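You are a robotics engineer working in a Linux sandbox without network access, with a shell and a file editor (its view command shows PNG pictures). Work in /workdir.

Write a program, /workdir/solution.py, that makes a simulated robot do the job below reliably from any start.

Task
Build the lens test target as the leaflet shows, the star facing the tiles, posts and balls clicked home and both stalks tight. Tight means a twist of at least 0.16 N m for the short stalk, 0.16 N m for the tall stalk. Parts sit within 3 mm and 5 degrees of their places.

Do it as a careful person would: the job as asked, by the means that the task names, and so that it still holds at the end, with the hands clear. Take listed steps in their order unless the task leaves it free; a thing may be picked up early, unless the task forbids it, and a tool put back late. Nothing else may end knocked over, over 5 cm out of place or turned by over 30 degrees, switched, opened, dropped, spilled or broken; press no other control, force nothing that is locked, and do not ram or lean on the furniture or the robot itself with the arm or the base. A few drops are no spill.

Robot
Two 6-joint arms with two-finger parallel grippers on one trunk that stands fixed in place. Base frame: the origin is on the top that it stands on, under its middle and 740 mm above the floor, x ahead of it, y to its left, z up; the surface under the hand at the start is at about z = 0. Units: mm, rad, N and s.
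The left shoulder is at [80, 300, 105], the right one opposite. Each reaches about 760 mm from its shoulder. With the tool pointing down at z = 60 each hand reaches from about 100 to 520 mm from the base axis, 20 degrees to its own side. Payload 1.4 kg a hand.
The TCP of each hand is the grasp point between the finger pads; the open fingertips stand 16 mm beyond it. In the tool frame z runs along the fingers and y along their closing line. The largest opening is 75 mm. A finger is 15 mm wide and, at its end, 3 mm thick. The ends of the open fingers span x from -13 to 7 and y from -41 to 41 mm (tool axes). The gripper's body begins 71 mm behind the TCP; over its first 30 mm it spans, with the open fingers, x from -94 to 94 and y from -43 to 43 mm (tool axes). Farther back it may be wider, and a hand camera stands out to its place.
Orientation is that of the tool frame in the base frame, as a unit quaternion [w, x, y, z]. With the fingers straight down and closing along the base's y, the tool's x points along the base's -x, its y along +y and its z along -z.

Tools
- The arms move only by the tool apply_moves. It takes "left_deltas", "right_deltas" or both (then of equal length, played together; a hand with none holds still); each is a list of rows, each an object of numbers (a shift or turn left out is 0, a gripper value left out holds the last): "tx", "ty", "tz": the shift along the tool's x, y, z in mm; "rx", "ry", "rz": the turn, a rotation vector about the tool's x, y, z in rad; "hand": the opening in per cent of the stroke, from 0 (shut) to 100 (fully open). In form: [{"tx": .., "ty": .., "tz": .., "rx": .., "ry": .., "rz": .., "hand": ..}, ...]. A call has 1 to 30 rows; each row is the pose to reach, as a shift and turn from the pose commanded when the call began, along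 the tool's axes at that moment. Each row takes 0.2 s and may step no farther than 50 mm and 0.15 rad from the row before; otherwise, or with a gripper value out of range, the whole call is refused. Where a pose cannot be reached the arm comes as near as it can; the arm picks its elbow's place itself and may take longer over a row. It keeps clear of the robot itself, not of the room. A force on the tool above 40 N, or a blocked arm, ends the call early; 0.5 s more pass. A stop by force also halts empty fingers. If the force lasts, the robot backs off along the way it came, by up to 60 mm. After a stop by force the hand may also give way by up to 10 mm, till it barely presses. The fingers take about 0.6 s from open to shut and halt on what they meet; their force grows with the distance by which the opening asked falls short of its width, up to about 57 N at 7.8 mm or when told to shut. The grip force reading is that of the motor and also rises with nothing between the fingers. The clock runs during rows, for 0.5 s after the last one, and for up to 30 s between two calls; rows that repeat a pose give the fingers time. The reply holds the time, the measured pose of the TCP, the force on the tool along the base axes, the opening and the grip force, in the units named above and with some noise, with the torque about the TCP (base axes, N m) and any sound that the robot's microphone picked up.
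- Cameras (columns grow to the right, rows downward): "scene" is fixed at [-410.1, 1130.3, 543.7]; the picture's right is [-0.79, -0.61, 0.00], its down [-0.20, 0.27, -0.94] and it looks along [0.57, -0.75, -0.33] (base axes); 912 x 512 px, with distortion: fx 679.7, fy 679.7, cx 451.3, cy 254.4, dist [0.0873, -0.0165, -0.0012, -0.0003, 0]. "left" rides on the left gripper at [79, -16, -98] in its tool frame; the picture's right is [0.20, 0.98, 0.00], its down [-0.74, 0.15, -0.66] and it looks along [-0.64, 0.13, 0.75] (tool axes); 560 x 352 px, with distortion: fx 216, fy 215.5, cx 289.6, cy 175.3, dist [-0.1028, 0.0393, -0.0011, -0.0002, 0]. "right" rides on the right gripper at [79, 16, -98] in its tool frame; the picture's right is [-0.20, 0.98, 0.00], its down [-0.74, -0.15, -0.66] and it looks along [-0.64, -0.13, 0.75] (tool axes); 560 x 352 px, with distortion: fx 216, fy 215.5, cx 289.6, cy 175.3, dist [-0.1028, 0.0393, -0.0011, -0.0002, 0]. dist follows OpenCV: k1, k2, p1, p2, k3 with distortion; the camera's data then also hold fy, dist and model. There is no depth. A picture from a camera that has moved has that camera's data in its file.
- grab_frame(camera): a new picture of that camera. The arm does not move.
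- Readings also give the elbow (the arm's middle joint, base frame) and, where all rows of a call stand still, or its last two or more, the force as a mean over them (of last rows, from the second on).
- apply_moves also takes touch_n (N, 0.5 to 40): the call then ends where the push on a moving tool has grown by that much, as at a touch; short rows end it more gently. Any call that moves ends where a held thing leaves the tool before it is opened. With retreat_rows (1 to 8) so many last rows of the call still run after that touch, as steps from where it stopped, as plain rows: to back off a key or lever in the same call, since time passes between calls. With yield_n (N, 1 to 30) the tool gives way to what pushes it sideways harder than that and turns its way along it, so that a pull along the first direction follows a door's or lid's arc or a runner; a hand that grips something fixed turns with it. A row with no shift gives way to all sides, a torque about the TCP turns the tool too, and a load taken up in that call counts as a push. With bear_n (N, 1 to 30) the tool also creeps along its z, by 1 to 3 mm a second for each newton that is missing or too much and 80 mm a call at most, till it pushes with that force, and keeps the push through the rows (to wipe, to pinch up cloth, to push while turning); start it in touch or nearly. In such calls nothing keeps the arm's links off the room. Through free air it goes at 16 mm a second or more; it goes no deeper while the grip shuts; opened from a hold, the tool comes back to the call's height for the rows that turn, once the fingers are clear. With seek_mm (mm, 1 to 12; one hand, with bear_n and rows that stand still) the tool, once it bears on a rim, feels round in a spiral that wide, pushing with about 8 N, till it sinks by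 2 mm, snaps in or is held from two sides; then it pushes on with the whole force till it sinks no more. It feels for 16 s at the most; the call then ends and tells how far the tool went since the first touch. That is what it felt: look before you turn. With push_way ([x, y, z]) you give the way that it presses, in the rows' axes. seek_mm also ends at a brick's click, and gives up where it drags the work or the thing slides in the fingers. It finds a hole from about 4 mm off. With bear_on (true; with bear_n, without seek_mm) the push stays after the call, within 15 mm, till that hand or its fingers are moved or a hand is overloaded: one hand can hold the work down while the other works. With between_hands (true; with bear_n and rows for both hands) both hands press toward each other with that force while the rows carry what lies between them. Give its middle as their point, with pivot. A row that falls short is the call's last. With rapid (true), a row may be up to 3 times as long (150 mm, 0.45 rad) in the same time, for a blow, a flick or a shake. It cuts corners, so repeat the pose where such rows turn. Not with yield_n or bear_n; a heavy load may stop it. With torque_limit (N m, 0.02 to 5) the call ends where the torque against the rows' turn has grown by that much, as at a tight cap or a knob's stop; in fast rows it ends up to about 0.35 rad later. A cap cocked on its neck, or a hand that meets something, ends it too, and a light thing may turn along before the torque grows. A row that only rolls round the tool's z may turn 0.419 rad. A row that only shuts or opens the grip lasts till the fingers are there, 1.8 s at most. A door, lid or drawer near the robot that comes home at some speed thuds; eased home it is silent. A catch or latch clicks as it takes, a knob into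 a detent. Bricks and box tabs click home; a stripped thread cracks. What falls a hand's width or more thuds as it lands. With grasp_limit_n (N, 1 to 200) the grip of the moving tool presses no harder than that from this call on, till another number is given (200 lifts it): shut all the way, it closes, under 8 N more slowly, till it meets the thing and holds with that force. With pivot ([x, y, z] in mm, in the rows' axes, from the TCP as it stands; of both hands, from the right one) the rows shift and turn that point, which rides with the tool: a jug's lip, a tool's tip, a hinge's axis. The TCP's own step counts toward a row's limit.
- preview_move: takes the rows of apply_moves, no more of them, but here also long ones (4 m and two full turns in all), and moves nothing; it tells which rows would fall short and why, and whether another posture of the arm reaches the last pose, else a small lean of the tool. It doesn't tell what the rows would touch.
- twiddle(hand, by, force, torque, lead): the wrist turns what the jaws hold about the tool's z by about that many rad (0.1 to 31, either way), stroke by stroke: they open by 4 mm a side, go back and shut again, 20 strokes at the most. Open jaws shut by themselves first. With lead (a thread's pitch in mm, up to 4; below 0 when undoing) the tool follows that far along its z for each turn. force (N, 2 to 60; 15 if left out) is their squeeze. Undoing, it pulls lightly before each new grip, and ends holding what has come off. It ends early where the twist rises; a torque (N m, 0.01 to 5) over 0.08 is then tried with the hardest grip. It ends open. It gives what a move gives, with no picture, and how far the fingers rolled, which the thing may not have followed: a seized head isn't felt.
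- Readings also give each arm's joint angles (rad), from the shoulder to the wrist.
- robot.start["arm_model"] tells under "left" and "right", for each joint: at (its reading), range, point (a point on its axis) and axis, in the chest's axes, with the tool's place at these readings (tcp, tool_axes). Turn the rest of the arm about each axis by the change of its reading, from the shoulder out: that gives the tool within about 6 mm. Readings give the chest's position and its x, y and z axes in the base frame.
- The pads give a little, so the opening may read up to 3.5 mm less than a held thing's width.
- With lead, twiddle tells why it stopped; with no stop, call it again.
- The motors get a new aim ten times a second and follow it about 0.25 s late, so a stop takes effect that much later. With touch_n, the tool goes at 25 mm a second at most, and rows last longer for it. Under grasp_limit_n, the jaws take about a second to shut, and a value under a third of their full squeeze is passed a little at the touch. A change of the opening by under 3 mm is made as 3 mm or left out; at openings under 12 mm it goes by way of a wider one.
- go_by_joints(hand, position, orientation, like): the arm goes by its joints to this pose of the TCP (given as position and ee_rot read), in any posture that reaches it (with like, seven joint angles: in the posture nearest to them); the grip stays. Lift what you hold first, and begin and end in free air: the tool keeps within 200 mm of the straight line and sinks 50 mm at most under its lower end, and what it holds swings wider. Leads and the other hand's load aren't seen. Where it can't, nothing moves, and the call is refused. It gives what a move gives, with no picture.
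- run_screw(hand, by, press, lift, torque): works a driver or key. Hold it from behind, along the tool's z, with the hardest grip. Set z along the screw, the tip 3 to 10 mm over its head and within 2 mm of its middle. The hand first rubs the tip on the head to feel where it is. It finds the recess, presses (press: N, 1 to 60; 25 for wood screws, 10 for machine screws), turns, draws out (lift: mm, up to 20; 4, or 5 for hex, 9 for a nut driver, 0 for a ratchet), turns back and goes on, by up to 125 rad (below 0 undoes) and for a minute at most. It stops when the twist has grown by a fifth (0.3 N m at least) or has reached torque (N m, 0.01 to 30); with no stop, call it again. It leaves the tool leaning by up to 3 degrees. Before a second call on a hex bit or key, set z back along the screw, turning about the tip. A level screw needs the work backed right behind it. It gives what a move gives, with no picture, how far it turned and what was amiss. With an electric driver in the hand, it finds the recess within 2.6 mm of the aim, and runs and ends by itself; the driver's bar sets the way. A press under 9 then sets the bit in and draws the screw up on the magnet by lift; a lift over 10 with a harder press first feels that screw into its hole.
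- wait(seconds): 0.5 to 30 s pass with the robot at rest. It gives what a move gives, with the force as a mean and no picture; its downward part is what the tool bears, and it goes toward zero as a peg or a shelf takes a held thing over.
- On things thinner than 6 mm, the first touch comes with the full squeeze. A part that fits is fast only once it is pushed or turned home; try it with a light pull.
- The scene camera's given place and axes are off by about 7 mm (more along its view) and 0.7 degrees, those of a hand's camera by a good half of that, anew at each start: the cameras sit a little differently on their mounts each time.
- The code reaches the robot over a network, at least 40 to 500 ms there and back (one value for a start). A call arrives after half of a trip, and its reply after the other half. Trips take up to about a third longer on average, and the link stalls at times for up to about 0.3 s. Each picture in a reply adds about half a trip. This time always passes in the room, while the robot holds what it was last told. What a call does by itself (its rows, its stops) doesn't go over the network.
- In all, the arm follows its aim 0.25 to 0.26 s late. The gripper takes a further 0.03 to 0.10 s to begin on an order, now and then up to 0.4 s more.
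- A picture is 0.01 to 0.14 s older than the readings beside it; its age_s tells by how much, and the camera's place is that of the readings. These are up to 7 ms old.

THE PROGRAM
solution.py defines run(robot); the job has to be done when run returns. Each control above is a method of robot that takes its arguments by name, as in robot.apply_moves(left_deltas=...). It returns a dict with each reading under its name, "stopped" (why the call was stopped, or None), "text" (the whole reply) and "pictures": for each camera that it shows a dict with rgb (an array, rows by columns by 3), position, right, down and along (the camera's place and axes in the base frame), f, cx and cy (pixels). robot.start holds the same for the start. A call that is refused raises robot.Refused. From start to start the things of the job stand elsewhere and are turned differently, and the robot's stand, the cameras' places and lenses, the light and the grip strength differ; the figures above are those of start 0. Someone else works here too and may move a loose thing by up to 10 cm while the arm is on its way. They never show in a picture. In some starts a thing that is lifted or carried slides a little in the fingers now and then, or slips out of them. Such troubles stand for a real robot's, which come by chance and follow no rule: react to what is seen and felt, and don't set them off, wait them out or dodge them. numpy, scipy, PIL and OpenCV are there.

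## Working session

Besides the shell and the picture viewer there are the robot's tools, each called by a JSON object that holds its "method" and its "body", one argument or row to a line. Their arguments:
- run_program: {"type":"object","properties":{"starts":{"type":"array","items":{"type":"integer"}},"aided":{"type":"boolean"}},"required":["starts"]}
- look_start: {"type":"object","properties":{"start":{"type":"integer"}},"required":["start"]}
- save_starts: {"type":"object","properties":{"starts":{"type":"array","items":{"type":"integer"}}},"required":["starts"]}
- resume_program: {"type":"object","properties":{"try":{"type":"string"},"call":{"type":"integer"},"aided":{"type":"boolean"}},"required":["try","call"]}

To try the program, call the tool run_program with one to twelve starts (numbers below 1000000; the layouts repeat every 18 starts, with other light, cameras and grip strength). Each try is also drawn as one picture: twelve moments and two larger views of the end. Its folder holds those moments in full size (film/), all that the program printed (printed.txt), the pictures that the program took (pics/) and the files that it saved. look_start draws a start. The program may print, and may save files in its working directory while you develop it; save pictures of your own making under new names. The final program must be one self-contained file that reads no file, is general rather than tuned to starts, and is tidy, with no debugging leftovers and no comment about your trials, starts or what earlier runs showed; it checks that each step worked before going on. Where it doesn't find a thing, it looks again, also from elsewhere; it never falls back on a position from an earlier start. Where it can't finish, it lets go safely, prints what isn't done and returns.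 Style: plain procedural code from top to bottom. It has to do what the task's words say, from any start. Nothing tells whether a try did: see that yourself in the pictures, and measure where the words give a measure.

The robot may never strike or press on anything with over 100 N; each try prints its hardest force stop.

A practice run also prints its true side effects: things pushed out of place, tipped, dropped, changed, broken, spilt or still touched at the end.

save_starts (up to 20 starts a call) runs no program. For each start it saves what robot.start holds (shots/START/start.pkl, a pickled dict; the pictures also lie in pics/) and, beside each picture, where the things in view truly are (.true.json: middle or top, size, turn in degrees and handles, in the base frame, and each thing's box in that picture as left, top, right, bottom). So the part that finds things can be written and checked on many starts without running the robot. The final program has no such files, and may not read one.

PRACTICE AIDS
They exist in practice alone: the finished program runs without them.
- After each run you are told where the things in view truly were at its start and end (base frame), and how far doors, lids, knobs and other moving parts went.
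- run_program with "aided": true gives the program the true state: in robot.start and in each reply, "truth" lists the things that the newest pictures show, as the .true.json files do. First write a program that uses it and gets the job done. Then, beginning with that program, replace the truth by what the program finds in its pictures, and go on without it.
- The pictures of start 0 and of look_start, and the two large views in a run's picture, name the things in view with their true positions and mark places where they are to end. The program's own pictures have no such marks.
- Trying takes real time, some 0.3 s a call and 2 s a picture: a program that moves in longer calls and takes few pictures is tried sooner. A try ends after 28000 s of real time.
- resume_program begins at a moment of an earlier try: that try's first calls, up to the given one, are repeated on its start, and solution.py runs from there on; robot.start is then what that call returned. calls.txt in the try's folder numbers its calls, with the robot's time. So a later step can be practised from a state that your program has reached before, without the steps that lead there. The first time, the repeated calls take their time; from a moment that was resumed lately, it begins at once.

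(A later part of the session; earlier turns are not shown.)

```bash
cd /workdir; ls; ls runs | tail -20; wc -l src/*; cat dev/cfg.json
```

```text
dev
final_044.py
pics
runs
shots
solution.py
src
src_028
src_030
src_032
src_033
src_034
src_040
src_041
src_043
src_bak1
start0
survey.py
043_start92
043_start93
043_start94
043_start95
044_start100
044_start101
044_start102
044_start103
044_start104
044_start105
044_start106
044_start107
044_start96
044_start97
044_start98
044_start99
045_start101
045_start102
045_start105
045_start99
   207 src/10_geometry.py
   154 src/20_solids.py
    34 src/30_shapes.py
   103 src/32_parts.py
   138 src/40_vision.py
    25 src/50_calibration.py
   114 src/55_clearance.py
   232 src/60_motion.py
   108 src/70_survey.py
   152 src/72_base.py
   188 src/74_search.py
   151 src/76_find.py
   270 src/80_plan.py
   114 src/82_hold.py
   129 src/84_take.py
   205 src/86_put.py
    99 src/88_finish.py
   110 src/90_run.py
  2533 total
{}
```

```bash
cd /workdir/src; cat 74_search* 76_find* 70_survey*
```

```text
# ---------------------------------------------------------------- finding the parts

CELL = 3.0
LEVELS = (7, 20, 45, 75, 100)


def floor_at(world, points):
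    """The height of the table, the mat or the plate under points."""
    def over(form, at):
        local = carry(inverse(at), points)[..., :2]
        return ((local > form.low[:2]) & (local < form.high[:2])).all(-1)

    return np.where(over(BASE, world.base), BASE_TOP, MAT_TOP * over(MAT, world.mat))


def known_things(world, without=None):
    """What may hide a part: pairs of shape and pose."""
    return [(BASE, world.base), (HOLDERS, world.mat), (LEAFLET, world.mat)] + loose_things(world, without)


def likeness(tint, colour):
    """From 0 to 1: how like a colour, and how unlike the bare mat and table, the tints are."""
    def near(name):
        mean, spread = np.array(COLOURS[name], np.float32)
        return np.exp(-((((tint - mean) / spread) ** 2).sum(-1) / 5) ** 2)

    return near(colour) * (1 - np.maximum(near("mat"), near("table")))


def tint_map(world, views, low, high, screens):
    """The median tints that the views show, past the screens, at points on some levels over the floor."""
    grid = level_grid(CELL, low, high)
    grid[..., 2] = floor_at(world, grid)
    images, levels = [tints(view, world.arms[view.hand].white, screens) for view in views], []
    for height in LEVELS:
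        rows = []
        for strip in np.array_split(grid + height * EZ, 4):
            stack = np.sort([tints_at(view, image, strip) for view, image in zip(views, images)], 0)
            count = np.isfinite(stack).sum(0, keepdims=True)
            middle = sum(np.take_along_axis(stack, index, 0)[0] for index in ((count - 1) // 2, count // 2)) / 2
            rows.append(np.where(count[0] > 1, middle, 0))
        levels.append(np.concatenate(rows))
    return Record(points=grid, tints=levels)


def resting(form, rest):
    """The tilted shape with its middle over the origin and its lowest point on z = 0."""
    lowest = min(carry(rest, piece.corners)[:, 2].min() - piece.bevel for piece in form.solids)
    return shifted(rest, -np.r_[carry(rest, form.centre)[:2], lowest])


def candidates(chart, part, count=3):
    """The poses in which the part's sections best match the map, for each way that it can lie."""
    form, found = part.form, []
    colours = sorted({piece.colour for piece in form.solids} - {None})
    fields = {colour: [likeness(tint, colour) for tint in chart.tints] for colour in colours}
    patch = level_grid(CELL / 2, [-form.radius - 12] * 2, [form.radius + 12] * 2).reshape(-1, 3)
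    for rest in (resting(form, rest) for rest in part.rests):
        local = carry(inverse(rest), np.concatenate([patch + height * EZ for height in LEVELS]))
        away, sections = distances(form, local, 20).reshape(len(LEVELS), -1), []
        for colour in colours:
            own = distances(shape([piece for piece in form.solids if piece.colour == colour]), local, 20).reshape(away.shape)
            inside, around = own < 1, (away > 6) & (own < 14)
            values = (inside / (inside.sum() + 1) - 0.6 * around / (around.sum() + 1)) / len(colours)
            sections += [(field, patch[row != 0], row[row != 0]) for field, row in zip(fields[colour], values) if row.any()]
        yaws = np.arange(0, 2 * np.pi, 7 / form.radius) if tilt(rest) > 0.1 or not form.round_z else [0]
        best, best_yaw = np.zeros((2,) + chart.points.shape[:2])
        for yaw in yaws:
            score = sum(swept(*section, yaw, CELL) for section in sections)
            best, best_yaw = np.maximum(score, best), np.where(score > best, yaw, best_yaw)
        for _ in range(count):
            cell = np.unravel_index(best.argmax(), best.shape)
            found.append((best[cell], pose(chart.points[cell], turn(best_yaw[cell] * EZ)) @ rest))
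            best[np.linalg.norm(chart.points - chart.points[cell], axis=-1) < 20] = 0
    top = max(score for score, _ in found)
    return [at for score, at in sorted(found, key=lambda pair: -pair[0]) if score > max(0.08, 0.5 * top)]


def read_print(view, at, screens):
    """The pose of the chart, slid and turned in its plane, in which its print best matches a view."""
    face, step = at @ FACE, 1.25
    grid = level_grid(step, (-130, -110), (130, 110))
    spots, seen = project(view, carry(face, grid))
    seen &= unscreened(view, carry(face, grid.reshape(-1, 3)), view.screens + screens).reshape(seen.shape)
    light = np.log(read_at(view.rgb, spots).mean(2) + 10)
    field = np.clip(light - cv2.blur(light, (9, 9)), -0.4, 0.4) * seen
    patch = level_grid(step / 2, (-70, -47), (70, 47))
    ink = np.zeros(patch.shape[:2], np.float32)
    cv2.fillPoly(ink, [np.round((corners[:, 1::-1] + (47, 70)) * 32 / step).astype(np.int32) for corners in INK], 1, shift=4)
    values, yaws = (cv2.blur(ink, (18, 18)) - ink).ravel(), np.arange(-36, 37, 1.5) * DEG
    scores = np.array([swept(field, patch.reshape(-1, 3), values, yaw, step) for yaw in yaws])
    best, row, column = np.unravel_index(scores.argmax(), scores.shape)
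    return face @ pose(grid[row, column], turn(yaws[best] * EZ)) @ inverse(FACE)


def fit_print(views, at, screens):
    """Fits the chart, near this pose, in the views that face its print; None if there is no such view."""
    views = [view for view in views if len(seen_edges(view, CHART, at, screens)[0]) > 280]
    starts = [read_print(view, at, screens) for view in views]
    return fits(CHART, starts, views, (4, 3, 2, 2), belief(3, 2), None, screens) if views else None


def glitters(form, at, views, screens):
    """Whether the brightness on a ball departs from smooth shading, as on a mirror; None if too little of it shows."""
    flat = np.vstack([ring(radius, 0, count=3 * radius) for radius in range(2, 15, 2)])
    cap, centre = flat + np.sqrt(19 ** 2 - (flat ** 2).sum(1, keepdims=True)) * EZ, carry(at, BALL_MIDDLE * EZ)
    misses = []
    for view in views:
        points = centre + cap @ swing(EZ, view.at[:3, 3] - centre).T
        spots, seen = project(view, points)
        seen &= unscreened(view, points, view.screens + screens + [(shape(form.solids[1:]), at)], 2)
        if seen.mean() > 0.5:
            light, terms = np.log(read_at(view.rgb, spots[seen]) + 3).mean(1), np.c_[cap, np.ones(len(cap))][seen]
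            misses.append(np.median(np.abs(light - terms @ np.linalg.lstsq(terms, light, rcond=None)[0])))
    return bool(np.median(misses) > 0.065) if misses else None


def colour_match(form, at, views, screens):
    """From 0 to 1: how well the views show the colours of the shape's solids, and show them nowhere round it."""
    matches, spills = [], [0.0]
    painted = [piece for piece in form.solids if piece.colour]
    if painted[0].ball and glitters(form, at, views, screens) is (painted[0].colour != "mirror"):
        return 0.0
    for piece in painted:
        middle = piece.corners.mean(0)
        inner = middle + 6 * np.vstack([np.eye(3), -np.eye(3)]) if piece.ball else middle + 0.6 * (piece.corners - middle)
        others = [(shape([other]), at) for other in painted if other.colour != piece.colour]
        points, values = carry(at, inner), []
        for view in views:
            values.extend(likeness(tints_at(view, view.tint, points[unscreened(view, points, screens + others)]), piece.colour))
        matches.append((np.nansum(values) + 0.5) / (np.isfinite(values).sum() + 1))
    for view in views:
        points, ways, _, contour = seen_edges(view, form, at, screens)
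        points, ways = carry(at, points[contour]), ways[contour] @ at[:3, :3].T
        beyond = points + np.cross(ways, view.at[:3, 3] - points) * 3.5 / view.lens[0]
        tint = tints_at(view, view.tint, beyond[unscreened(view, beyond, screens + [(form, at)] * (not painted[0].ball), 0)])
        spills.extend(np.max([likeness(tint, piece.colour) for piece in painted], 0))
    return np.mean(matches) * (1 - np.nanmean(spills)) ** 2


def best_views(world, views, form, at, screens, count):
    """The views that show a shape largest."""
    sizes = [len(seen_edges(view, form, at, screens)[0]) / np.linalg.norm(view.at[:3, 3] - carry(at, form.centre)) ** 2
             for view in views]
    chosen = [views[index] for index in np.argsort(sizes)[::-1][:count] if sizes[index] > 0.2 * max(sizes)]
    for view in chosen:
        if not hasattr(view, "tint"):
            view.tint = tints(view, world.arms[view.hand].white)
    return chosen


def rivals(world, part, at):
    """The poses that are easily mistaken for this one."""
    form, middle = part.form, carry(at, part.form.centre)
    if part.kind not in ("tile", "ball"):
        length = at[:3, np.argmax(form.high - form.low)]
        turned = [at @ spin(EZ, angle * DEG) for angle in (45, 90, 135)] if part.kind == "post" else []
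        return turned + [shifted(at, length * slide) for slide in (-15, -7, 7, 15) if abs(length[2]) < 0.7]
    spot = pose([*middle[:2], floor_at(world, middle)])
    yaws = (0, 30, 60, 90, 120, 150) if part.kind == "tile" else range(0, 360, 40)
    return [spot @ spin(EZ, yaw * DEG) @ resting(form, rest) for rest in part.rests
            for yaw in (yaws if tilt(rest) > 0.1 else yaws[:1 if form.round_z else 3])]


def is_vacant(form, at, things):
    """Whether the middle of a shape lies outside all the things."""
    return room(carry(at, form.centre)[None], np.zeros(1), things) > 0


def appraise(world, part, starts, views, prior=belief((6, 6, 4), (5, 5, 15)), slack=1.2, rounds=3):
    """Fits a part from several first poses, then from the rivals of the best.
    Gives the result whose edges and colours agree best, with that score."""
    screens, best = known_things(world, part), Record(score=0.0, support=0.0)
    for _ in range(rounds):
        before = best.score
        for at in starts:
            near = best_views(world, views, part.form, at, screens, 5)
            result = fit_shape(part.form, at, near, (7, 5, 3, 2), prior, None, screens, slack)
            if result.support > best.score and is_vacant(part.form, result.at, screens):
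                result.colour = colour_match(part.form, result.at, near, screens)
                result.score = result.support * (0.2 + 0.8 * result.colour) * result.count / (result.count + 20)
                best = result if result.score > best.score else best
        if best.score < before + 0.03 or best.score > 0.7:
            return best
        starts = rivals(world, part, best.at)
    return best


FINDING_ORDER = ("post", "chart", "ramp", "rail", "tile", "stalk", "ball")
TABLE_LOW, TABLE_HIGH = np.array([-30, -780]), np.array([600, 780])
CONVINCING = 0.35


def credible(part, result):
    """Bare steel looks much like the mat and the chart shows little from above, so less is asked of them.
    Clear edges make up for a doubtful colour."""
    return result.score > {"post": 0.09, "chart": 0.15}.get(part.kind, 0.2) or result.support > 0.65 and result.colour > 0.1


def settled(world, part, at):
    """A fitted pose put down on the floor, and levelled if it nearly lies in one of the part's ways."""
    centre = pose(part.form.centre)
    for rest in part.rests:
        up = at[:3, :3] @ rest[2, :3]
        if part.form.round_z:
            up = unit(at[:3, 2] * rest[2, 2] + unit(EZ - at[:3, 2] * at[2, 2]) * np.hypot(*rest[2, :2]))
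        if np.linalg.norm(up - EZ) * part.form.radius < 2.5:
            at = pose((at @ centre)[:3, 3], swing(up, EZ) @ at[:3, :3]) @ inverse(centre)
    spheres = part_spheres(part.form, at)
    return shifted(at, (floor_at(world, spheres[:, :3]) - spheres[:, 2] + spheres[:, 3]).max() * EZ)


def best_find(world, part, chart, views):
    """The best of the fits from the part's candidate poses on a map."""
    best = Record(score=0.0, support=0.0)
    for at in candidates(chart, part):
        if best.score < 0.5:
            best = max(best, appraise(world, part, [at], views, slack=2.5), key=lambda result: result.score)
    return best


def search(world, parts, views, middle=np.zeros(2), reach=2000):
    """Looks in the views, within reach of a place on the table, for those of the parts that have no pose.
    The clearest finds claim their places first. Of a part that is not found, it notes what looked most like it."""
    low = np.max([middle - reach, TABLE_LOW, world.mat[:2, 3] - WORKPLACE], 0)
    high = np.min([middle + reach, TABLE_HIGH, world.mat[:2, 3] + WORKPLACE], 0)
    for least, kind in itertools.product((CONVINCING, 0)[len(parts) == 1:], FINDING_ORDER):
        alike = [part for part in parts if part.kind == kind and part.at is None]
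        chart = tint_map(world, views, low, high, known_things(world)) if alike else None
        for part, result in sorted([(part, best_find(world, part, chart, views)) for part in alike], key=lambda pair: -pair[1].score):
            part.hint = result.at[:3, 3] if result.score else None
            if result.score > least and credible(part, result) and is_vacant(part.form, result.at, loose_things(world)):
                part.at, part.score = squared(world, part, settled(world, part, result.at)), result.score
            trace("found", part.name, result.score, result.score and result.at[:3, 3], part.at is not None)  # dev


def search_plate(world, part, views):
    """Looks for a part on the plate. As both may have the same colour, the places are ranked by their edges alone."""
    form, grid, others = part.form, carry(world.base, level_grid(5, BASE.low, BASE.high).reshape(-1, 3)), known_things(world)[1:]
    images = [np.minimum(tints(view, screens=others)[..., 3:], 0.04) for view in views]
    poses = [spin(EZ, yaw) @ resting(form, rest) for rest in part.rests for yaw in np.arange(0, 2 * np.pi, 9 / form.radius)]
    scores, starts = np.zeros((len(poses), len(grid))), []
    for at, row in zip(poses, scores) if len(views) > 1 else ():
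        edges = [carry(at, outline(form, at, view.at[:3, 3] - world.base[:3, 3], view.lens[0])[0]) for view in views]
        row += mean_seen(np.vstack([tints_at(view, image, grid + edge[::1 + len(edge) // 30, None])[..., 0]
                                    for view, image, edge in zip(views, images, edges)]), 15)
        spheres = part_spheres(form, at)
        row *= room(grid[:, None] + spheres[:, :3], spheres[:, 3], others, 1) > -3
    while len(starts) < 12 and scores.any():
        which, cell = np.unravel_index(scores.argmax(), scores.shape)
        starts.append(shifted(poses[which], grid[cell]))
        scores[:, np.linalg.norm(grid - grid[cell], axis=1) < 12] = 0
    result = appraise(world, part, starts, views, belief((6, 6, 2.5), (5, 5, 15)))
    trace("plate", part.name, result.score, result.support, result.score and result.at[:3, 3])  # dev
    if result.support > 0.55 and result.score > 0.13:
        part.at, part.score = result.at, max(result.score, 0.6 * result.support)


def holder_pose(world, part):
    return world.mat @ pose([*HOLDER_PLACES[part.name], MAT.high[2]])


def in_holder(world, part, place):
    return part.name in HOLDER_PLACES and np.linalg.norm(holder_pose(world, part)[:2, 3] - place[:2]) < 12


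def squared(world, part, at):
    """A part in its holder may lean, but stands square with it."""
    return pose(at[:3, 3], swing(EZ, at[:3, 2]) @ world.mat[:3, :3]) if in_holder(world, part, at[:3, 3]) and tilt(at) < 0.3 else at


def find_in_holders(world, parts, views):
    """The posts and the chart are first looked for in their holders on the mat, unless they were carried off."""
    held = [part for part in parts if part.name in HOLDER_PLACES and (part.last is None or in_holder(world, part, part.last))]
    for part in held:
        part.at = holder_pose(world, part)
    for part in held:
        result = appraise(world, part, [part.at @ spin(EY, lean * DEG) for lean in (-3, 3)], views, belief((3, 3, 1), 2), rounds=1)
        part.at, part.score = squared(world, part, result.at) if credible(part, result) else None, CONVINCING + result.score
        trace("found", part.name, result.score, result.score and result.at[:3, 3])  # dev


def find(world, part):
    """Looks for a part round where it last was, all over the table, closely at what looked most like it, and on the plate.
    It looks further after a doubtful find, the more so if the hand has missed the part before, and keeps the best."""
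    best, enough = Record(at=None, score=0.0), CONVINCING * (1 + (len(part.shunned) > 1))
    for number, stage in enumerate(("last", "hint", "table", "hint", "plate", "last", "table", "hint")):
        place = {"last": part.last, "hint": part.hint, "plate": world.base[:3, 3], "table": np.zeros(3)}[stage]
        if place is None or best.score > (enough if number < 5 else 0):
            continue
        if stage == "table":
            views, area = [view for arm in world.arms.values() for view in tour(world, arm, 0.12)], ()
        else:
            middle = np.clip(place[:2], TABLE_LOW + 60, TABLE_HIGH - 60)
            views, area = look_round(world, np.r_[middle, BASE_TOP]), (middle, 200)
        if len(views) > 1:
            part.at = None
            find_in_holders(world, [part], views)
            search(world, [part], views, *area)
            if (part.at is None or part.score < CONVINCING) and floor_at(world, place) == BASE_TOP:
                search_plate(world, part, views)
            best = Record(at=part.at, score=part.score) if part.at is not None and part.score > best.score else best
            part.at = best.at
        trace("FIND", part.name, stage, len(views), best.score, best.at is not None and best.at[:3, 3])  # dev
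    part.at, part.lost = best.at, False
    if part.at is None:
        raise Failed(f"the {part.name} is nowhere to be seen")


def floors_of(world):
    return [(TABLE, np.eye(4)), (MAT, world.mat), (HOLDERS, world.mat), (BASE, world.base)]


def take_stock(world, views):
    """Calibrates on the first views, and finds the base and the parts in them."""
    for arm in world.arms.values():
        measure_mount(arm, [view for view in views if view.hand == arm.name])
    for view in views:
        aim_view(world.arms[view.hand], view)
    calibrate_on_base(world, views)
    find_in_holders(world, world.parts, views)
    resight(world, views)
    search(world, world.parts, views)
    world.floors = floors_of(world)
    world.fixtures = world.trunk + [(LEAFLET, world.mat), (OUTSKIRTS, world.mat)]


def take_stock_again(world, views):
    """Calibrates anew on more views, and mends the parts' poses by them."""
    resight(world, views)
    for part in world.parts:
        if part.at is not None and part.name not in HOLDER_PLACES:
            result = appraise(world, part, [part.at], views)
            trace("again", part.name, result.score, result.score and gap(result.at, part.at) / [1, 1, 1, DEG, DEG, DEG])  # dev
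            part.at = settled(world, part, result.at) if credible(part, result) else None
    find_in_holders(world, world.parts, views)
    search(world, world.parts, views)


# ---------------------------------------------------------------- looking round

# Joints of the right arm (the left mirrors them) from which its camera sees all of its side of the table.
LOOKOUTS = np.array([[0.7, -0.6, 2.0, 1.3, 0.4, -0.6], [0.2, 0.2, 1.5, 1.3, 0.6, -1.6], [-0.1, 0.0, 1.6, 1.3, 0.3, -1.8],
                     [-0.6, -0.7, 2.1, 1.4, 0.5, -1.9], [-0.4, 0.1, 1.4, 1.0, -0.5, -1.9], [-1.0, 0.3, 1.3, 1.4, 0.5, -1.9],
                     [-1.7, 0.2, 1.6, 1.4, 0.9, -1.6], [-0.7, -0.7, 2.1, 1.3, -0.5, 0.9], [1.6, 0.0, 1.8, 1.4, -0.8, 1.9],
                     [0.0, -0.4, 2.2, 1.1, -0.8, 1.9]])
UNSEEN = shape([block((-300, 900), (-900, 900), (0, 145), spacing=5000),
                solid([(x + 0.28 * z, y, z) for x in (435, 900) for y in (-900, 900) for z in (0, 330)], spacing=5000)])


def aim_view(arm, view):
    """Sets a hand camera's view where the arm's calibration puts it."""
    tool = true_tool(arm, view.joints, view.play)
    view.at = tool @ arm.mount
    view.screens = [(fingers(arm.name, view.width), tool)] + view.blockers


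def snap(world, arm):
    view = make_view(world.robot.grab_frame(camera=arm.name)["pictures"][arm.name])
    view.hand, view.joints, view.play, view.width = arm.name, arm.joints, arm.play, arm.width
    view.blockers = arm_shapes(arm)[:1] + arm_shapes(world.arms[OTHER[arm.name]]) + world.trunk
    aim_view(arm, view)
    return view


def is_parked(arm):
    return np.abs(arm.joints - mirrored(arm.name, PARKED)).max() < 0.1


def park(world, arm):
    """Takes an arm out of the way. If it is hemmed in, the other arm goes first."""
    other = world.arms[OTHER[arm.name]]
    try:
        if not is_parked(arm):
            travel(world, arm, mirrored(arm.name, PARKED))
    except NoWay:
        for one in (other, arm):
            travel(world, one, mirrored(one.name, PARKED))


def tour(world, arm, stray=0.0):
    """Pictures from the lookouts of one arm, or from poses that stray so far from them."""
    park(world, world.arms[OTHER[arm.name]])
    views, obstacles = [], obstacles_for(world, arm)
    for number, joints in enumerate(LOOKOUTS):
        joints = within_range(mirrored(arm.name, joints) + world.dice.uniform(-stray, stray, 6)) if stray else mirrored(arm.name, joints)
        if not stray or arm_room(arm, joints[None], hand_spheres(arm.name, 35), obstacles)[0] > 20:
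            with contextlib.suppress(NoWay):
                travel(world, arm, joints, 35 if number % 3 == 0 else 13)
                views.append(snap(world, arm))
    return views


def viewpoints(world, arm, target, near, far, count=200, aside=0):
    """Up to so many sets of joints, picked at random, from which the camera sees a point past all known things; and the camera's poses.
    The point shows above the fingers, by up to an angle aside of the picture's middle."""
    ways = unit(world.dice.normal(size=(10 * count, 3)) + 0.5 * EZ)
    ways[:, 2] = np.abs(ways[:, 2])
    rolls, pans = world.dice.uniform(-1, 1, (2, len(ways), 1))
    rot = swing(EZ, -ways) @ turn(np.pi * rolls * EZ) @ turn(aside * pans * EY) @ turn(-18 * DEG * EX)
    cameras = pose(target + ways * world.dice.uniform(near, far, (len(ways), 1)), rot)
    joints, margin = joints_for(arm, cameras @ inverse(arm.mount))
    keep, obstacles = np.flatnonzero(margin > 0.12)[:count], obstacles_for(world, arm)
    hazards = obstacles + arm_shapes(world.arms[OTHER[arm.name]], BERTH - 12)
    keep = keep[arm_room(arm, joints[keep], hand_spheres(arm.name, 13), hazards, 30) > 28] if len(keep) else keep
    lines = target + ways[keep, None] * np.linspace(45, near, 16)[:, None]
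    keep = keep[room(lines, np.zeros(16), obstacles) > 2] if len(keep) else keep
    return joints[keep], cameras[keep]


def look_round(world, target):
    """Pictures of a place from several sides, taken with the fingers well above whatever may lie there."""
    views, ways = [], np.zeros((1, 3))
    for arm in sorted(world.arms.values(), key=lambda arm: np.linalg.norm(arm_foot(arm.name) - target)):
        if len(views) > 3:
            break
        park(world, world.arms[OTHER[arm.name]])
        joints, cameras = viewpoints(world, arm, target, 220, 420, 600, 30 * DEG)
        sights, ranges = unit(cameras[:, :3, 3] - target), np.linalg.norm(cameras[:, :3, 3] - target, axis=1)
        ahead = (sights * cameras[:, :3, 2]).sum(1) ** 2
        merits = (arm_chain(arm.name, joints)[0][:, 2, 3] > 130) * (sights[:, 2] > 0.55) * ahead / ranges
        for _ in range(min(4 - len(views) // 2, np.count_nonzero(merits))):
            index = (merits * cdist(sights, ways).min(1)).argmax()
            ways = np.vstack([ways, sights[index]])
            with contextlib.suppress(NoWay):
                travel(world, arm, joints[index], 13)
                views.append(snap(world, arm))
    return views


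def new_world(robot):
    trunk = [(POLE, np.eye(4))] + [(PEDESTAL, pose(arm_foot(hand))) for hand in SIDE]
    arms = {hand: Record(name=hand, fault=np.zeros(len(FAULT_SPREAD)), mount=camera_mount(hand), sightings=[], load=None,
                         grasp=None, joints=read_joints(hand, robot.start), aim=None, play=0.0, balks=0) for hand in SIDE}
    world = Record(robot=robot, arms=arms, trunk=trunk, fixtures=trunk, floors=[(UNSEEN, np.eye(4))],
                   parts=new_parts(), snaps=0, astray=False, dice=np.random.default_rng(1), mishaps=(Failed, robot.Refused, ValueError))
    note(world, robot.start)
    return world


def raise_hands(world):
    """Leans both arms back, which lifts the hands straight off whatever they stand over."""
    for arm in world.arms.values():
        lean = np.clip(arm.joints[1] + 0.6, 0, 0.4) * np.eye(6)[1]
        follow(world, arm, np.linspace(arm.joints, arm.joints - lean, 20))
```

```bash
cd /workdir/src; cat 82_hold* 84_take* 90_run*; cat ../dev/t_full.py ../dev/t_common.py
```

```text
# ---------------------------------------------------------------- seeing what a hand holds

def nearest_alike(part, at, other):
    """Of the poses in which the part fills the same place, the one that is turned most like another."""
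    if part.form.round_z:
        return pose(at[:3, 3], swing(other[:3, 2], at[:3, 2]) @ other[:3, :3])
    poses = turned_alike(part, at)
    return poses[np.linalg.norm(gap(poses, other)[:, 3:], axis=1).argmin()]


def slides_of(part, tool, at):
    """Poses to which a held part may have swung or slid between the pads: near ones and far ones."""
    down = tool[:3, :3] @ unit(0.01 * EZ - tool[2, :3] * [1, 0, 1])
    hinge = pose(carry(at, BALL_MIDDLE * EZ) if part.kind == "ball" else tool[:3, 3])
    swung = hinge @ spin(tool[:3, 1], np.array([0, -7, 7, -20, 20, -35, 35, -50, 50]) * DEG) @ inverse(hinge) @ at
    far = swung[3:] if part.kind == "ball" else [shifted(start, slide * down) for start in swung[:3] for slide in (14, 20, 26)]
    return [*swung[:3], *(shifted(at, slide * down) for slide in (-4, 4, 9))], far


def fit_held(world, arm, views, tool):
    """Finds how the part sits in the fingers of a hand at this tool pose, also if it has slid there.
    The hand's own camera sees the chart edge on, which is too little to tell a slide."""
    part, screens, expected = arm.load, known_things(world), tool @ arm.taken
    result = fit_print(views, tool @ arm.grasp, screens) if part.kind == "chart" else None
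    if result: trace("print", result.support, result.count, gap(result.at, tool @ arm.grasp) / [1, 1, 1, DEG, DEG, DEG])  # dev
    if result and result.support > 0.7:
        arm.grasp = arm.taken = inverse(tool) @ result.at
        return
    axes = np.kron(np.eye(2), tool[:3, :3])
    held = axes @ belief((2, 0.5, 2), (1, 3, 1)) @ axes.T if len(views) > 1 else belief(0.5, 0.6)
    result = fit_shape(part.form, tool @ arm.grasp, views, (4, 3, 2, 2), held, expected, screens)
    free = axes @ belief((5, 0.5, 5), (25, 25, 25) if part.kind == "ball" else (1, 10, 1)) @ axes.T
    nears, fars = slides_of(part, tool, expected)
    slid = fits(part.form, nears, views, (7, 5, 3, 2), free, expected, screens) if part.kind != "chart" or len(views) > 1 else result
    if part.kind not in ("tile", "chart"):
        far = fits(part.form, fars, views, (7, 5, 3, 2), free, None, screens)
        trace("far", far.support, gap(far.at, expected) / [1, 1, 1, DEG, DEG, DEG])  # dev
        slid = far if far.support > slid.support + 0.08 else slid
    trace("in hand", result.support, result.count, gap(result.at, expected) / [1, 1, 1, DEG, DEG, DEG], "free", slid.support, gap(slid.at, expected) / [1, 1, 1, DEG, DEG, DEG], view=views[0], items=[(part.form, slid.at), (part.form, result.at)])  # dev
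    if slid.support > max(result.support + 0.03 if len(views) > 1 else result.support * 1.15 + 0.08, 0.3):
        result, arm.taken = slid, inverse(tool) @ slid.at
        trace("SLID")  # dev
    arm.grasp = inverse(tool) @ result.at


def gauge(world):
    """The base with the posts and stalks that stand in it."""
    standing = [part for part in world.parts if part.placed and part.kind in ("post", "stalk")]
    solids = BASE.solids + [moved(piece, part.seat[:3, 3]) for part in standing for piece in part.form.solids]
    return shape(solids, BASE.rims), [(part.form, part.at) for part in world.parts if part.at is not None and part not in standing]


def fit_gauge(world, view):
    """Fits the base in a view: near where the arm's readings put it and, failing that, as if it had been pushed aside."""
    form, screens = gauge(world)
    screens += [(arm.load.form, held_pose(arm)) for arm in world.arms.values() if arm.load]
    middle = world.base @ pose(form.centre)
    lever = carried_over(middle[:3, 3] - view.at[:3, 3])
    doubt = lever @ np.linalg.inv(belief(2, 0.5)) @ lever.T
    result = fit_shape(form, world.base, [view], (6, 4, 3, 2, 2), np.linalg.inv(doubt), None, screens)
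    for enough, spread, count in ((0.65, doubt, 10), (0.5, doubt + np.diag([8, 8, 0, 0, 0, 2.5 * DEG]) ** 2, 30)):
        if result.support < enough and (result.count > 150 or spread is doubt):
            starts = nudge(middle, world.dice.multivariate_normal(np.zeros(6), 1.5 * spread, count)) @ pose(-form.centre)
            again = fits(form, [result.at, *starts], [view], (6, 4, 3, 2, 2), np.linalg.inv(spread), world.base, screens)
            result = again if spread is doubt or again.support > 0.55 else result
    trace("base", result.support, result.count, gap(result.at, world.base) / [1, 1, 1, DEG, DEG, DEG], view=view, items=[(form, result.at)])  # dev
    return result


def move_base(world, views, slide):
    """Slides the base and what stands in it. The mat and what lies on it go along, if the views show that."""
    trace("BASE MOVED", slide / [1, 1, 1, DEG, DEG, DEG])  # dev
    change = nudge(world.base, slide * [1, 1, 0, 0, 0, 1]) @ inverse(world.base)
    stayed, went = (fit_shape(MAT, at, views, (3, 2), belief(1, 0.2), None, [(BASE, change @ world.base)]).support
                    for at in (world.mat, change @ world.mat))
    for part in world.parts:
        if part.at is not None and (part.placed or went > stayed and floor_at(world, part.at[:3, 3]) > 0):
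            part.at = change @ part.at
    world.base, world.mat = change @ world.base, change @ world.mat if went > stayed else world.mat
    world.floors = floors_of(world)


def find_base(world):
    """Looks for the base anew after it went astray."""
    views = look_round(world, carry(world.base, 30 * EZ))
    starts = nudge(guess_base(views), world.dice.normal(size=(40, 6)) * [7, 7, 0, 0, 0, 3 * DEG])
    result = fits(gauge(world)[0], [world.base, *starts], views, (10, 7, 5, 3, 2), belief((15, 15, 0.5), (0.1, 0.1, 6)))
    trace("find base", result.support)  # dev
    if result.support < 0.4:
        raise Failed("the base is nowhere to be seen")
    move_base(world, views, gap(result.at, world.base))
    world.astray = False


def anchor_views(world, views):
    """Corrects the views' poses by where they show the base, and gives the first one's correction.
    The arms' calibration learns from them."""
    results = [fit_gauge(world, view) for view in views]
    if any(result.count > 200 for result in results) and all(result.support < 0.36 for result in results):
        world.astray = True
        raise Failed("the base is not where it was")
    good = [(view, result) for view, result in zip(views, results) if result.support > 0.55 and result.count > 120]
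    slide = np.median([gap(result.at, world.base) for _, result in good] or [np.zeros(6)], 0)
    if np.linalg.norm(slide * [1, 1, 0, 0, 0, 150]) > 4.5:
        move_base(world, views, slide)
    for view, result in good:
        sightings = world.arms[view.hand].sightings
        if all(np.abs(old.joints - view.joints).max() > 0.15 for old in sightings):
            sightings.append(Record(joints=view.joints, play=view.play, base=world.base, seen=inverse(view.at) @ result.at,
                                    noise=np.linalg.inv(result.info + belief(15, 3))))
    patches = [world.base @ inverse(result.at) if result.support > 0.3 else np.eye(4) for result in results]
    for view, patch in zip(views, patches):
        view.at, view.screens[0] = patch @ view.at, (view.screens[0][0], patch @ view.screens[0][1])
    return patches[0] if views else np.eye(4)
# ---------------------------------------------------------------- taking a part

def spot_again(world, arm, part, loose):
    """Fits a part in a new close view and, if it lies loose, makes sure that it still is where it was.
    Of a part that has been found a second time, clear edges are enough."""
    view, prior = snap(world, arm), belief((2, 2, 0.6), (1, 1, 6)) if loose else belief(1.2, 1)
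    starts = [shifted(part.at, aside * tool_now(arm)[:3, 1]) for aside in (0, -4, 4)]
    result = appraise(world, part, starts, [view], prior, 0.01, rounds=1)
    trace("spot", part.name, result.score, result.score and result.support, result.score and gap(result.at, part.at) / [1, 1, 1, DEG, DEG, DEG], view=view, items=[(part.form, getattr(result, "at", part.at))])  # dev
    if loose and result.support < 0.72:
        starts = shifted(part.at, np.vstack([ring(7, 0, count=6), ring(14, 0, count=12)]))
        nearby = appraise(world, part, starts, [view], belief((4, 4, 0.6), (1, 1, 15)), 0.01)
        if nearby.support > max(0.6, result.support + 0.15):
            part.at, part.lost, part.shunned = settled(world, part, nearby.at), False, part.shunned[:-1]
            raise Failed(f"the {part.name} lies a little aside")
    clear = credible(part, result) or len(part.shunned) > 1 and result.support > 0.45
    if clear and np.linalg.norm(carry(result.at, part.form.centre) - carry(part.at, part.form.centre)) < 9:
        part.at = squared(world, part, nearest_alike(part, result.at, part.at))
    elif loose:
        raise Failed(f"the {part.name} is not where it was")


def pinch(world, arm, tool, width, name, back=STANDOFF):
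    """Takes the open fingers straight on to a tool pose and shuts them on something so wide. Else they open and draw back.
    The joints' friction can feel like a touch, so the hand goes on after one for as long as it gets further."""
    opening = arm.width
    glide(world, arm, backed(tool, 24))
    settle(world, arm, backed(tool, 24), 1.6)
    left, stalls = 24, 0
    while left > 2.5 and stalls < 2:
        touched = glide(world, arm, tool, 5, touch_n=12)["stopped"]
        left, before = (inverse(tool_now(arm)) @ tool)[2, 3] if touched else 0, left
        stalls += left > before - 2
    if left < 4:
        settle(world, arm, tool, 1.6)
    if left < 4 and np.linalg.norm(gap(tool, tool_now(arm))[:3]) < 7:
        set_fingers(world, arm, 0)
        if max(width - 4.5, 1) < arm.width < width + 2.5:
            return
        set_fingers(world, arm, max(opening, arm.width + RELEASE_GAP))
    glide(world, arm, backed(tool, back))
    raise Failed(f"the fingers did not get the {name}")


def grip_part(world, part, plan, loose):
    """Goes to a part, looks at it and shuts the fingers on it.
    If that fails, the part counts as lost and the grip is shunned from then on."""
    arm, tool, part.last, part.lost = plan.arm, part.at @ plan.grip, part.at[:3, 3], True
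    part.shunned.append((arm.name, tool))
    travel(world, arm, joints_for(arm, backed(tool, plan.standoff))[0], plan.opening)
    spot_again(world, arm, part, loose)
    tool = part.at @ plan.grip
    pinch(world, arm, tool, plan.width, part.name, plan.standoff)
    part.shunned.pop()
    grasp = pose(-(inverse(tool) @ tool_now(arm))[:3, 3] * [1, 0, 1]) @ spin(EY, -gap(inverse(tool) @ tool_now(arm), np.eye(4))[4])
    arm.load, arm.held_width, part.at, part.lost = part, arm.width, None, False
    arm.grasp = arm.taken = grasp @ plan.grasp


def check_hold(world, arm, witnesses=()):
    fit_held(world, arm, [snap(world, one) for one in (arm, *witnesses)], tool_now(arm))
    arm.taken = arm.grasp


def let_go(world, arm, back=30):
    """Opens the fingers a little and draws them back off the part. Gives the pose in which it was left."""
    at = held_pose(arm)
    set_fingers(world, arm, arm.width + 1 + RELEASE_GAP)
    arm.load = None
    glide(world, arm, backed(tool_now(arm), back))
    return at


def lift(world, arm):
    """Lifts the gripped part. If it jams in its holder, the hand yields to where it has been pulled, and tries again."""
    part, height = arm.load, tool_now(arm)[2, 3] + LIFT
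    for _ in range(4):
        drive_to(world, arm, shifted(tool_now(arm), (height - tool_now(arm)[2, 3]) * EZ), 9)
        if tool_now(arm)[2, 3] > height - 10:
            return
        trace("JAM", arm.force, height - tool_now(arm)[2, 3])  # dev
        drive_to(world, arm, shifted(tool_now(arm), np.clip(0.3 * arm.force * [1, 1, 0], -2, 2) - 3 * EZ), 9)
    part.at, part.lost = let_go(world, arm), True
    raise Failed(f"the {part.name} did not come along")


def take(world, part, plan):
    park(world, world.arms[OTHER[plan.arm.name]])
    grip_part(world, part, plan, not in_holder(world, part, part.at[:3, 3]))
    lift(world, plan.arm)
    check_hold(world, plan.arm)


def holding(arm):
    """The present grip, as a list of one."""
    return Record(at=inverse(arm.grasp)[None], width=np.array([arm.width + 1]), cost=0, ease=2.5)


def carry_to(world, arm, at):
    travel(world, arm, joints_for(arm, at @ inverse(arm.grasp))[0])


def new_meeting(world, giver):
    """A hand-over from the present grip: if it can be, to a grip with which the other hand can seat the part."""
    part, calm = giver.load, at_rest(world)
    costs = np.minimum(seat_costs(calm, calm.arms[OTHER[giver.name]], part, part.grips)[0], 20 + part.grips.cost)
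    passing = best_meeting(calm, part, calm.arms[giver.name], holding(giver), costs[None], np.inf)
    if passing is None:
        raise Failed(f"the other hand cannot take the {part.name}")
    return passing


def hand_over(world, giver, passing):
    """Passes what one hand holds to the other."""
    part, taker = giver.load, world.arms[OTHER[giver.name]]
    park(world, taker)
    carry_to(world, giver, passing.at)
    check_hold(world, giver)
    part.at = nearest_alike(part, held_pose(giver), passing.at)
    tool, width = part.grips.at[passing.second], part.grips.width[passing.second]
    try:
        grip_part(world, part, Record(arm=taker, grip=tool, grasp=inverse(tool), width=width, opening=width + WIDE_GAP,
                                      standoff=standoff(part, tool)), False)
    finally:
        part.at = None
    let_go(world, giver, standoff(part, inverse(giver.grasp)))
    park(world, giver)
    check_hold(world, taker)
    return taker


# ---------------------------------------------------------------- the job

FASTENINGS = {"post": push_home, "ball": push_home, "stalk": tighten}


def holder_of(world, part):
    return next((arm for arm in world.arms.values() if arm.load is part), None)


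def move_part(world, part):
    """Takes a part one stage on: into its seat, or to where it can be gripped for that.
    A part that is still held after a mishap gets a new grip: the chart from the other hand, any other on the table."""
    for arm in world.arms.values():
        calibrate(arm)
    arm, spot = holder_of(world, part), None
    afresh = arm is not None
    if not afresh:
        if part.at is None or part.lost:
            find(world, part)
        plan = plan_for(world, part)
        trace("PLAN", part.name, plan.arm.name, plan.cost, "spot" if plan.spot is not None else "meet" if plan.passing else "direct", plan.grip[:3, 3], plan.grip[:3, 2])  # dev
        take(world, part, plan)
        arm, spot, afresh = hand_over(world, plan.arm, plan.passing) if plan.passing else plan.arm, plan.spot, plan.askew
    elif part.kind == "chart":
        check_hold(world, arm, call_witness(world, arm))
        arm, afresh = hand_over(world, arm, new_meeting(world, arm)), False
    (cost,), (seat,) = seat_costs(at_rest(world), arm, part, holding(arm))
    park(world, world.arms[OTHER[arm.name]])
    if afresh or spot is not None or not np.isfinite(cost):
        if part.kind != "chart":
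            set_down(world, arm, spot)
        return
    (screw_on if part.kind == "stalk" else insert)(world, arm, seat)
    let_go(world, arm)
    part.placed, part.at, part.lost = True, nearest_alike(part, world.base @ part.seat, seat), False
    if not part.fast:
        views = [snap(world, one) for one in world.arms.values() if one is arm or not is_parked(one)]
        anchor_views(world, views)
        check_seated(world, part, views)


def build_in(world, part):
    """Puts a part in its place and makes it fast, starting over after each mishap."""
    for _ in range(14):
        _save(world, part.name)  # dev
        try:
            if world.astray and not holder_of(world, part):
                find_base(world)
            if not part.placed:
                move_part(world, part)
            if part.placed and not part.fast and part.kind in FASTENINGS:
                FASTENINGS[part.kind](world, part)
            if part.placed:
                return
        except world.mishaps as trouble:
            print(f"While working on the {part.name}: {trouble}.")
            trace("TROUBLE", part.name, trouble)  # dev
    raise Failed(f"the {part.name} could not be put in")


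def survey(world):
    """Finds the base and the parts."""
    raise_hands(world)
    views = [view for arm in world.arms.values() for view in tour(world, arm)]
    park(world, world.arms["right"])
    take_stock(world, views)
    take_stock_again(world, views + [view for hand in ("right", "left") for view in study_base(world, world.arms[hand])])
    for part in world.parts:
        with contextlib.suppress(Failed):
            if part.at is None:
                find(world, part)


def stand_clear(world):
    """Puts down whatever the hands still hold and parks both arms."""
    for arm in world.arms.values():
        with contextlib.suppress(*world.mishaps):
            if arm.load:
                set_down(world, arm, None)
        with contextlib.suppress(*world.mishaps):
            park(world, arm)


def inspect(world):
    """Looks at the finished target from all round, and tells whether the parts that only rest in it are still there."""
    views = look_round(world, carry(world.base, 30 * EZ))
    anchor_views(world, views)
    for part in world.parts:
        if not part.fast:
            with contextlib.suppress(Failed):
                check_seated(world, part, views)
    return all(part.placed for part in world.parts)


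def run(robot):
    world = new_world(robot)
    try:
        survey(world)
        for _ in range(2):
            for part in world.parts:
                build_in(world, part)
            if inspect(world):
                break
    except world.mishaps as trouble:
        print(f"Stopped: {trouble}.")
    stand_clear(world)
    missing = [part.name for part in world.parts if not part.placed or part.kind in FASTENINGS and not part.fast]
    print("Not done: " + ", ".join(missing) + "." if missing else "The lens test target is built.")
import traceback as _tb
_run,_survey,_new_world,_build_in=run,survey,new_world,build_in
def run(robot):
    global survey,new_world,build_in
    robot=_Proxy(robot)
    def new_world(robot):
        _W[0]=_load(_CFG['resume'],robot) if _CFG.get('resume') else _new_world(robot)
        return _W[0]
    if _CFG.get('resume'): survey=lambda world: None
    def build_in(world,part):
        k=world.parts.index(part)
        if k>_CFG.get('upto',99): raise Failed('enough')
        if k in _CFG.get('parts',range(18)) and not (part.placed and (part.fast or part.kind not in FASTENINGS)): _build_in(world,part)
    try: _run(robot)
    except Exception:
        trace(_tb.format_exc().replace('\n','\n%d '%_N[0]));print('CRASH',_tb.format_exc()[-200:])
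    _save(_W[0],'end')
import pickle as _pk, time as _tm, os as _os, json as _js
_log = open('trace.txt', 'w'); _N = [0, 0]
def _fmt(a):
    if isinstance(a, (float, np.floating)): return '%.2f' % a
    if isinstance(a, np.ndarray): return '[' + ' '.join('%.1f' % x for x in a.ravel()) + ']'
    return str(a)
def trace(*a, view=None, items=()):
    tag = ''
    if view is not None:
        _N[1] += 1; tag = ' <v%d>' % _N[1]; _os.makedirs('v', exist_ok=True)
        d = {k: x for k, x in vars(view).items() if k not in ('tint', 'screens', 'blockers')}
        names = {id(BASE): 'BASE'}; names.update({id(p.form): p.name for p in _W[0].parts})
        _pk.dump((d, view.screens[0][1], [(names.get(id(f), f), at) for f, at in items]), open('v/%d.pkl' % _N[1], 'wb'))
    _log.write('%d ' % _N[0] + ' '.join(map(_fmt, a)) + tag + '\n'); _log.flush()
class _Proxy:
    def __init__(s, r): s._r = r; s.start = r.start; s.Refused = r.Refused; s.f = open('replies.txt', 'w'); s.p = open('calls.pkl', 'wb')
    def __getattr__(s, k):
        def call(**kw):
            t = _tm.time(); r = getattr(s._r, k)(**kw); _N[0] += 1
            _pk.dump((_N[0], k, kw, {a: b for a, b in r.items() if a != 'pictures'}), s.p); s.p.flush()
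            opt = {a: b for a, b in kw.items() if not a.endswith('deltas')}
            s.f.write('#%d %s %s (%.1fs real)\n%s\n' % (_N[0], k, opt, _tm.time() - t, r['text'])); s.f.flush()
            extra = [l for l in r['text'].splitlines() if not l.startswith(('clock', 'left_', 'right_', 'chest'))]
            if k != 'grab_frame':
                h = 'left' if 'left_deltas' in kw or kw.get('hand') == 'left' else 'right'
                if opt or r['stopped'] or len(extra) > 1: trace('   >', k, opt, 'F', np.array(r[h + '_force']), 'w', r[h + '_width'], '|'.join(extra)[:330])
            return r
        return call
_W = [None]
def _save(world, tag):
    r, m = world.robot, world.mishaps; world.robot = world.mishaps = None; _os.makedirs('w', exist_ok=True)
    _pk.dump((world, _N[0]), open('w/%d.pkl' % _N[0], 'wb')); world.robot, world.mishaps = r, m; trace('== saved', tag)
def _renew(world):
    olds = {p.name: p for p in world.parts}; world.parts = []
    for new in new_parts():
        old = olds[new.name]; keep = {k: getattr(old, k) for k in ('at', 'placed', 'last', 'hint', 'lost', 'fast', 'shunned') if hasattr(old, k)}
        keep.setdefault('fast', old.placed and old.kind in FASTENINGS)
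        old.__dict__.pop('grips', None); old.__dict__.update(vars(new), **keep); world.parts.append(old); grips_of(old)
    for arm in world.arms.values(): arm.balks = getattr(arm, 'balks', 0)
    world.astray = getattr(world, 'astray', False)
    world.mat = getattr(world, 'mat', world.base); world.snaps = getattr(world, 'snaps', 0)
    world.trunk = [(POLE, np.eye(4))] + [(PEDESTAL, pose(arm_foot(hand))) for hand in SIDE]
    world.floors = [(TABLE, np.eye(4)), (MAT, world.mat), (HOLDERS, world.mat), (BASE, world.base)]
    world.fixtures = world.trunk + [(LEAFLET, world.mat), (OUTSKIRTS, world.mat)]
    return world
def _load(path, robot):
    world, n = _pk.load(open(path, 'rb')); world.robot = robot; world.mishaps = (Failed, robot.Refused, ValueError); _N[0] = n; _renew(world)
    for arm in world.arms.values(): arm.joints = read_joints(arm.name, robot.start) if 'left_position' in robot.start else arm.joints
    return world
_CFG = _js.load(open('/workdir/dev/cfg.json')) if _os.path.exists('/workdir/dev/cfg.json') else {}
```

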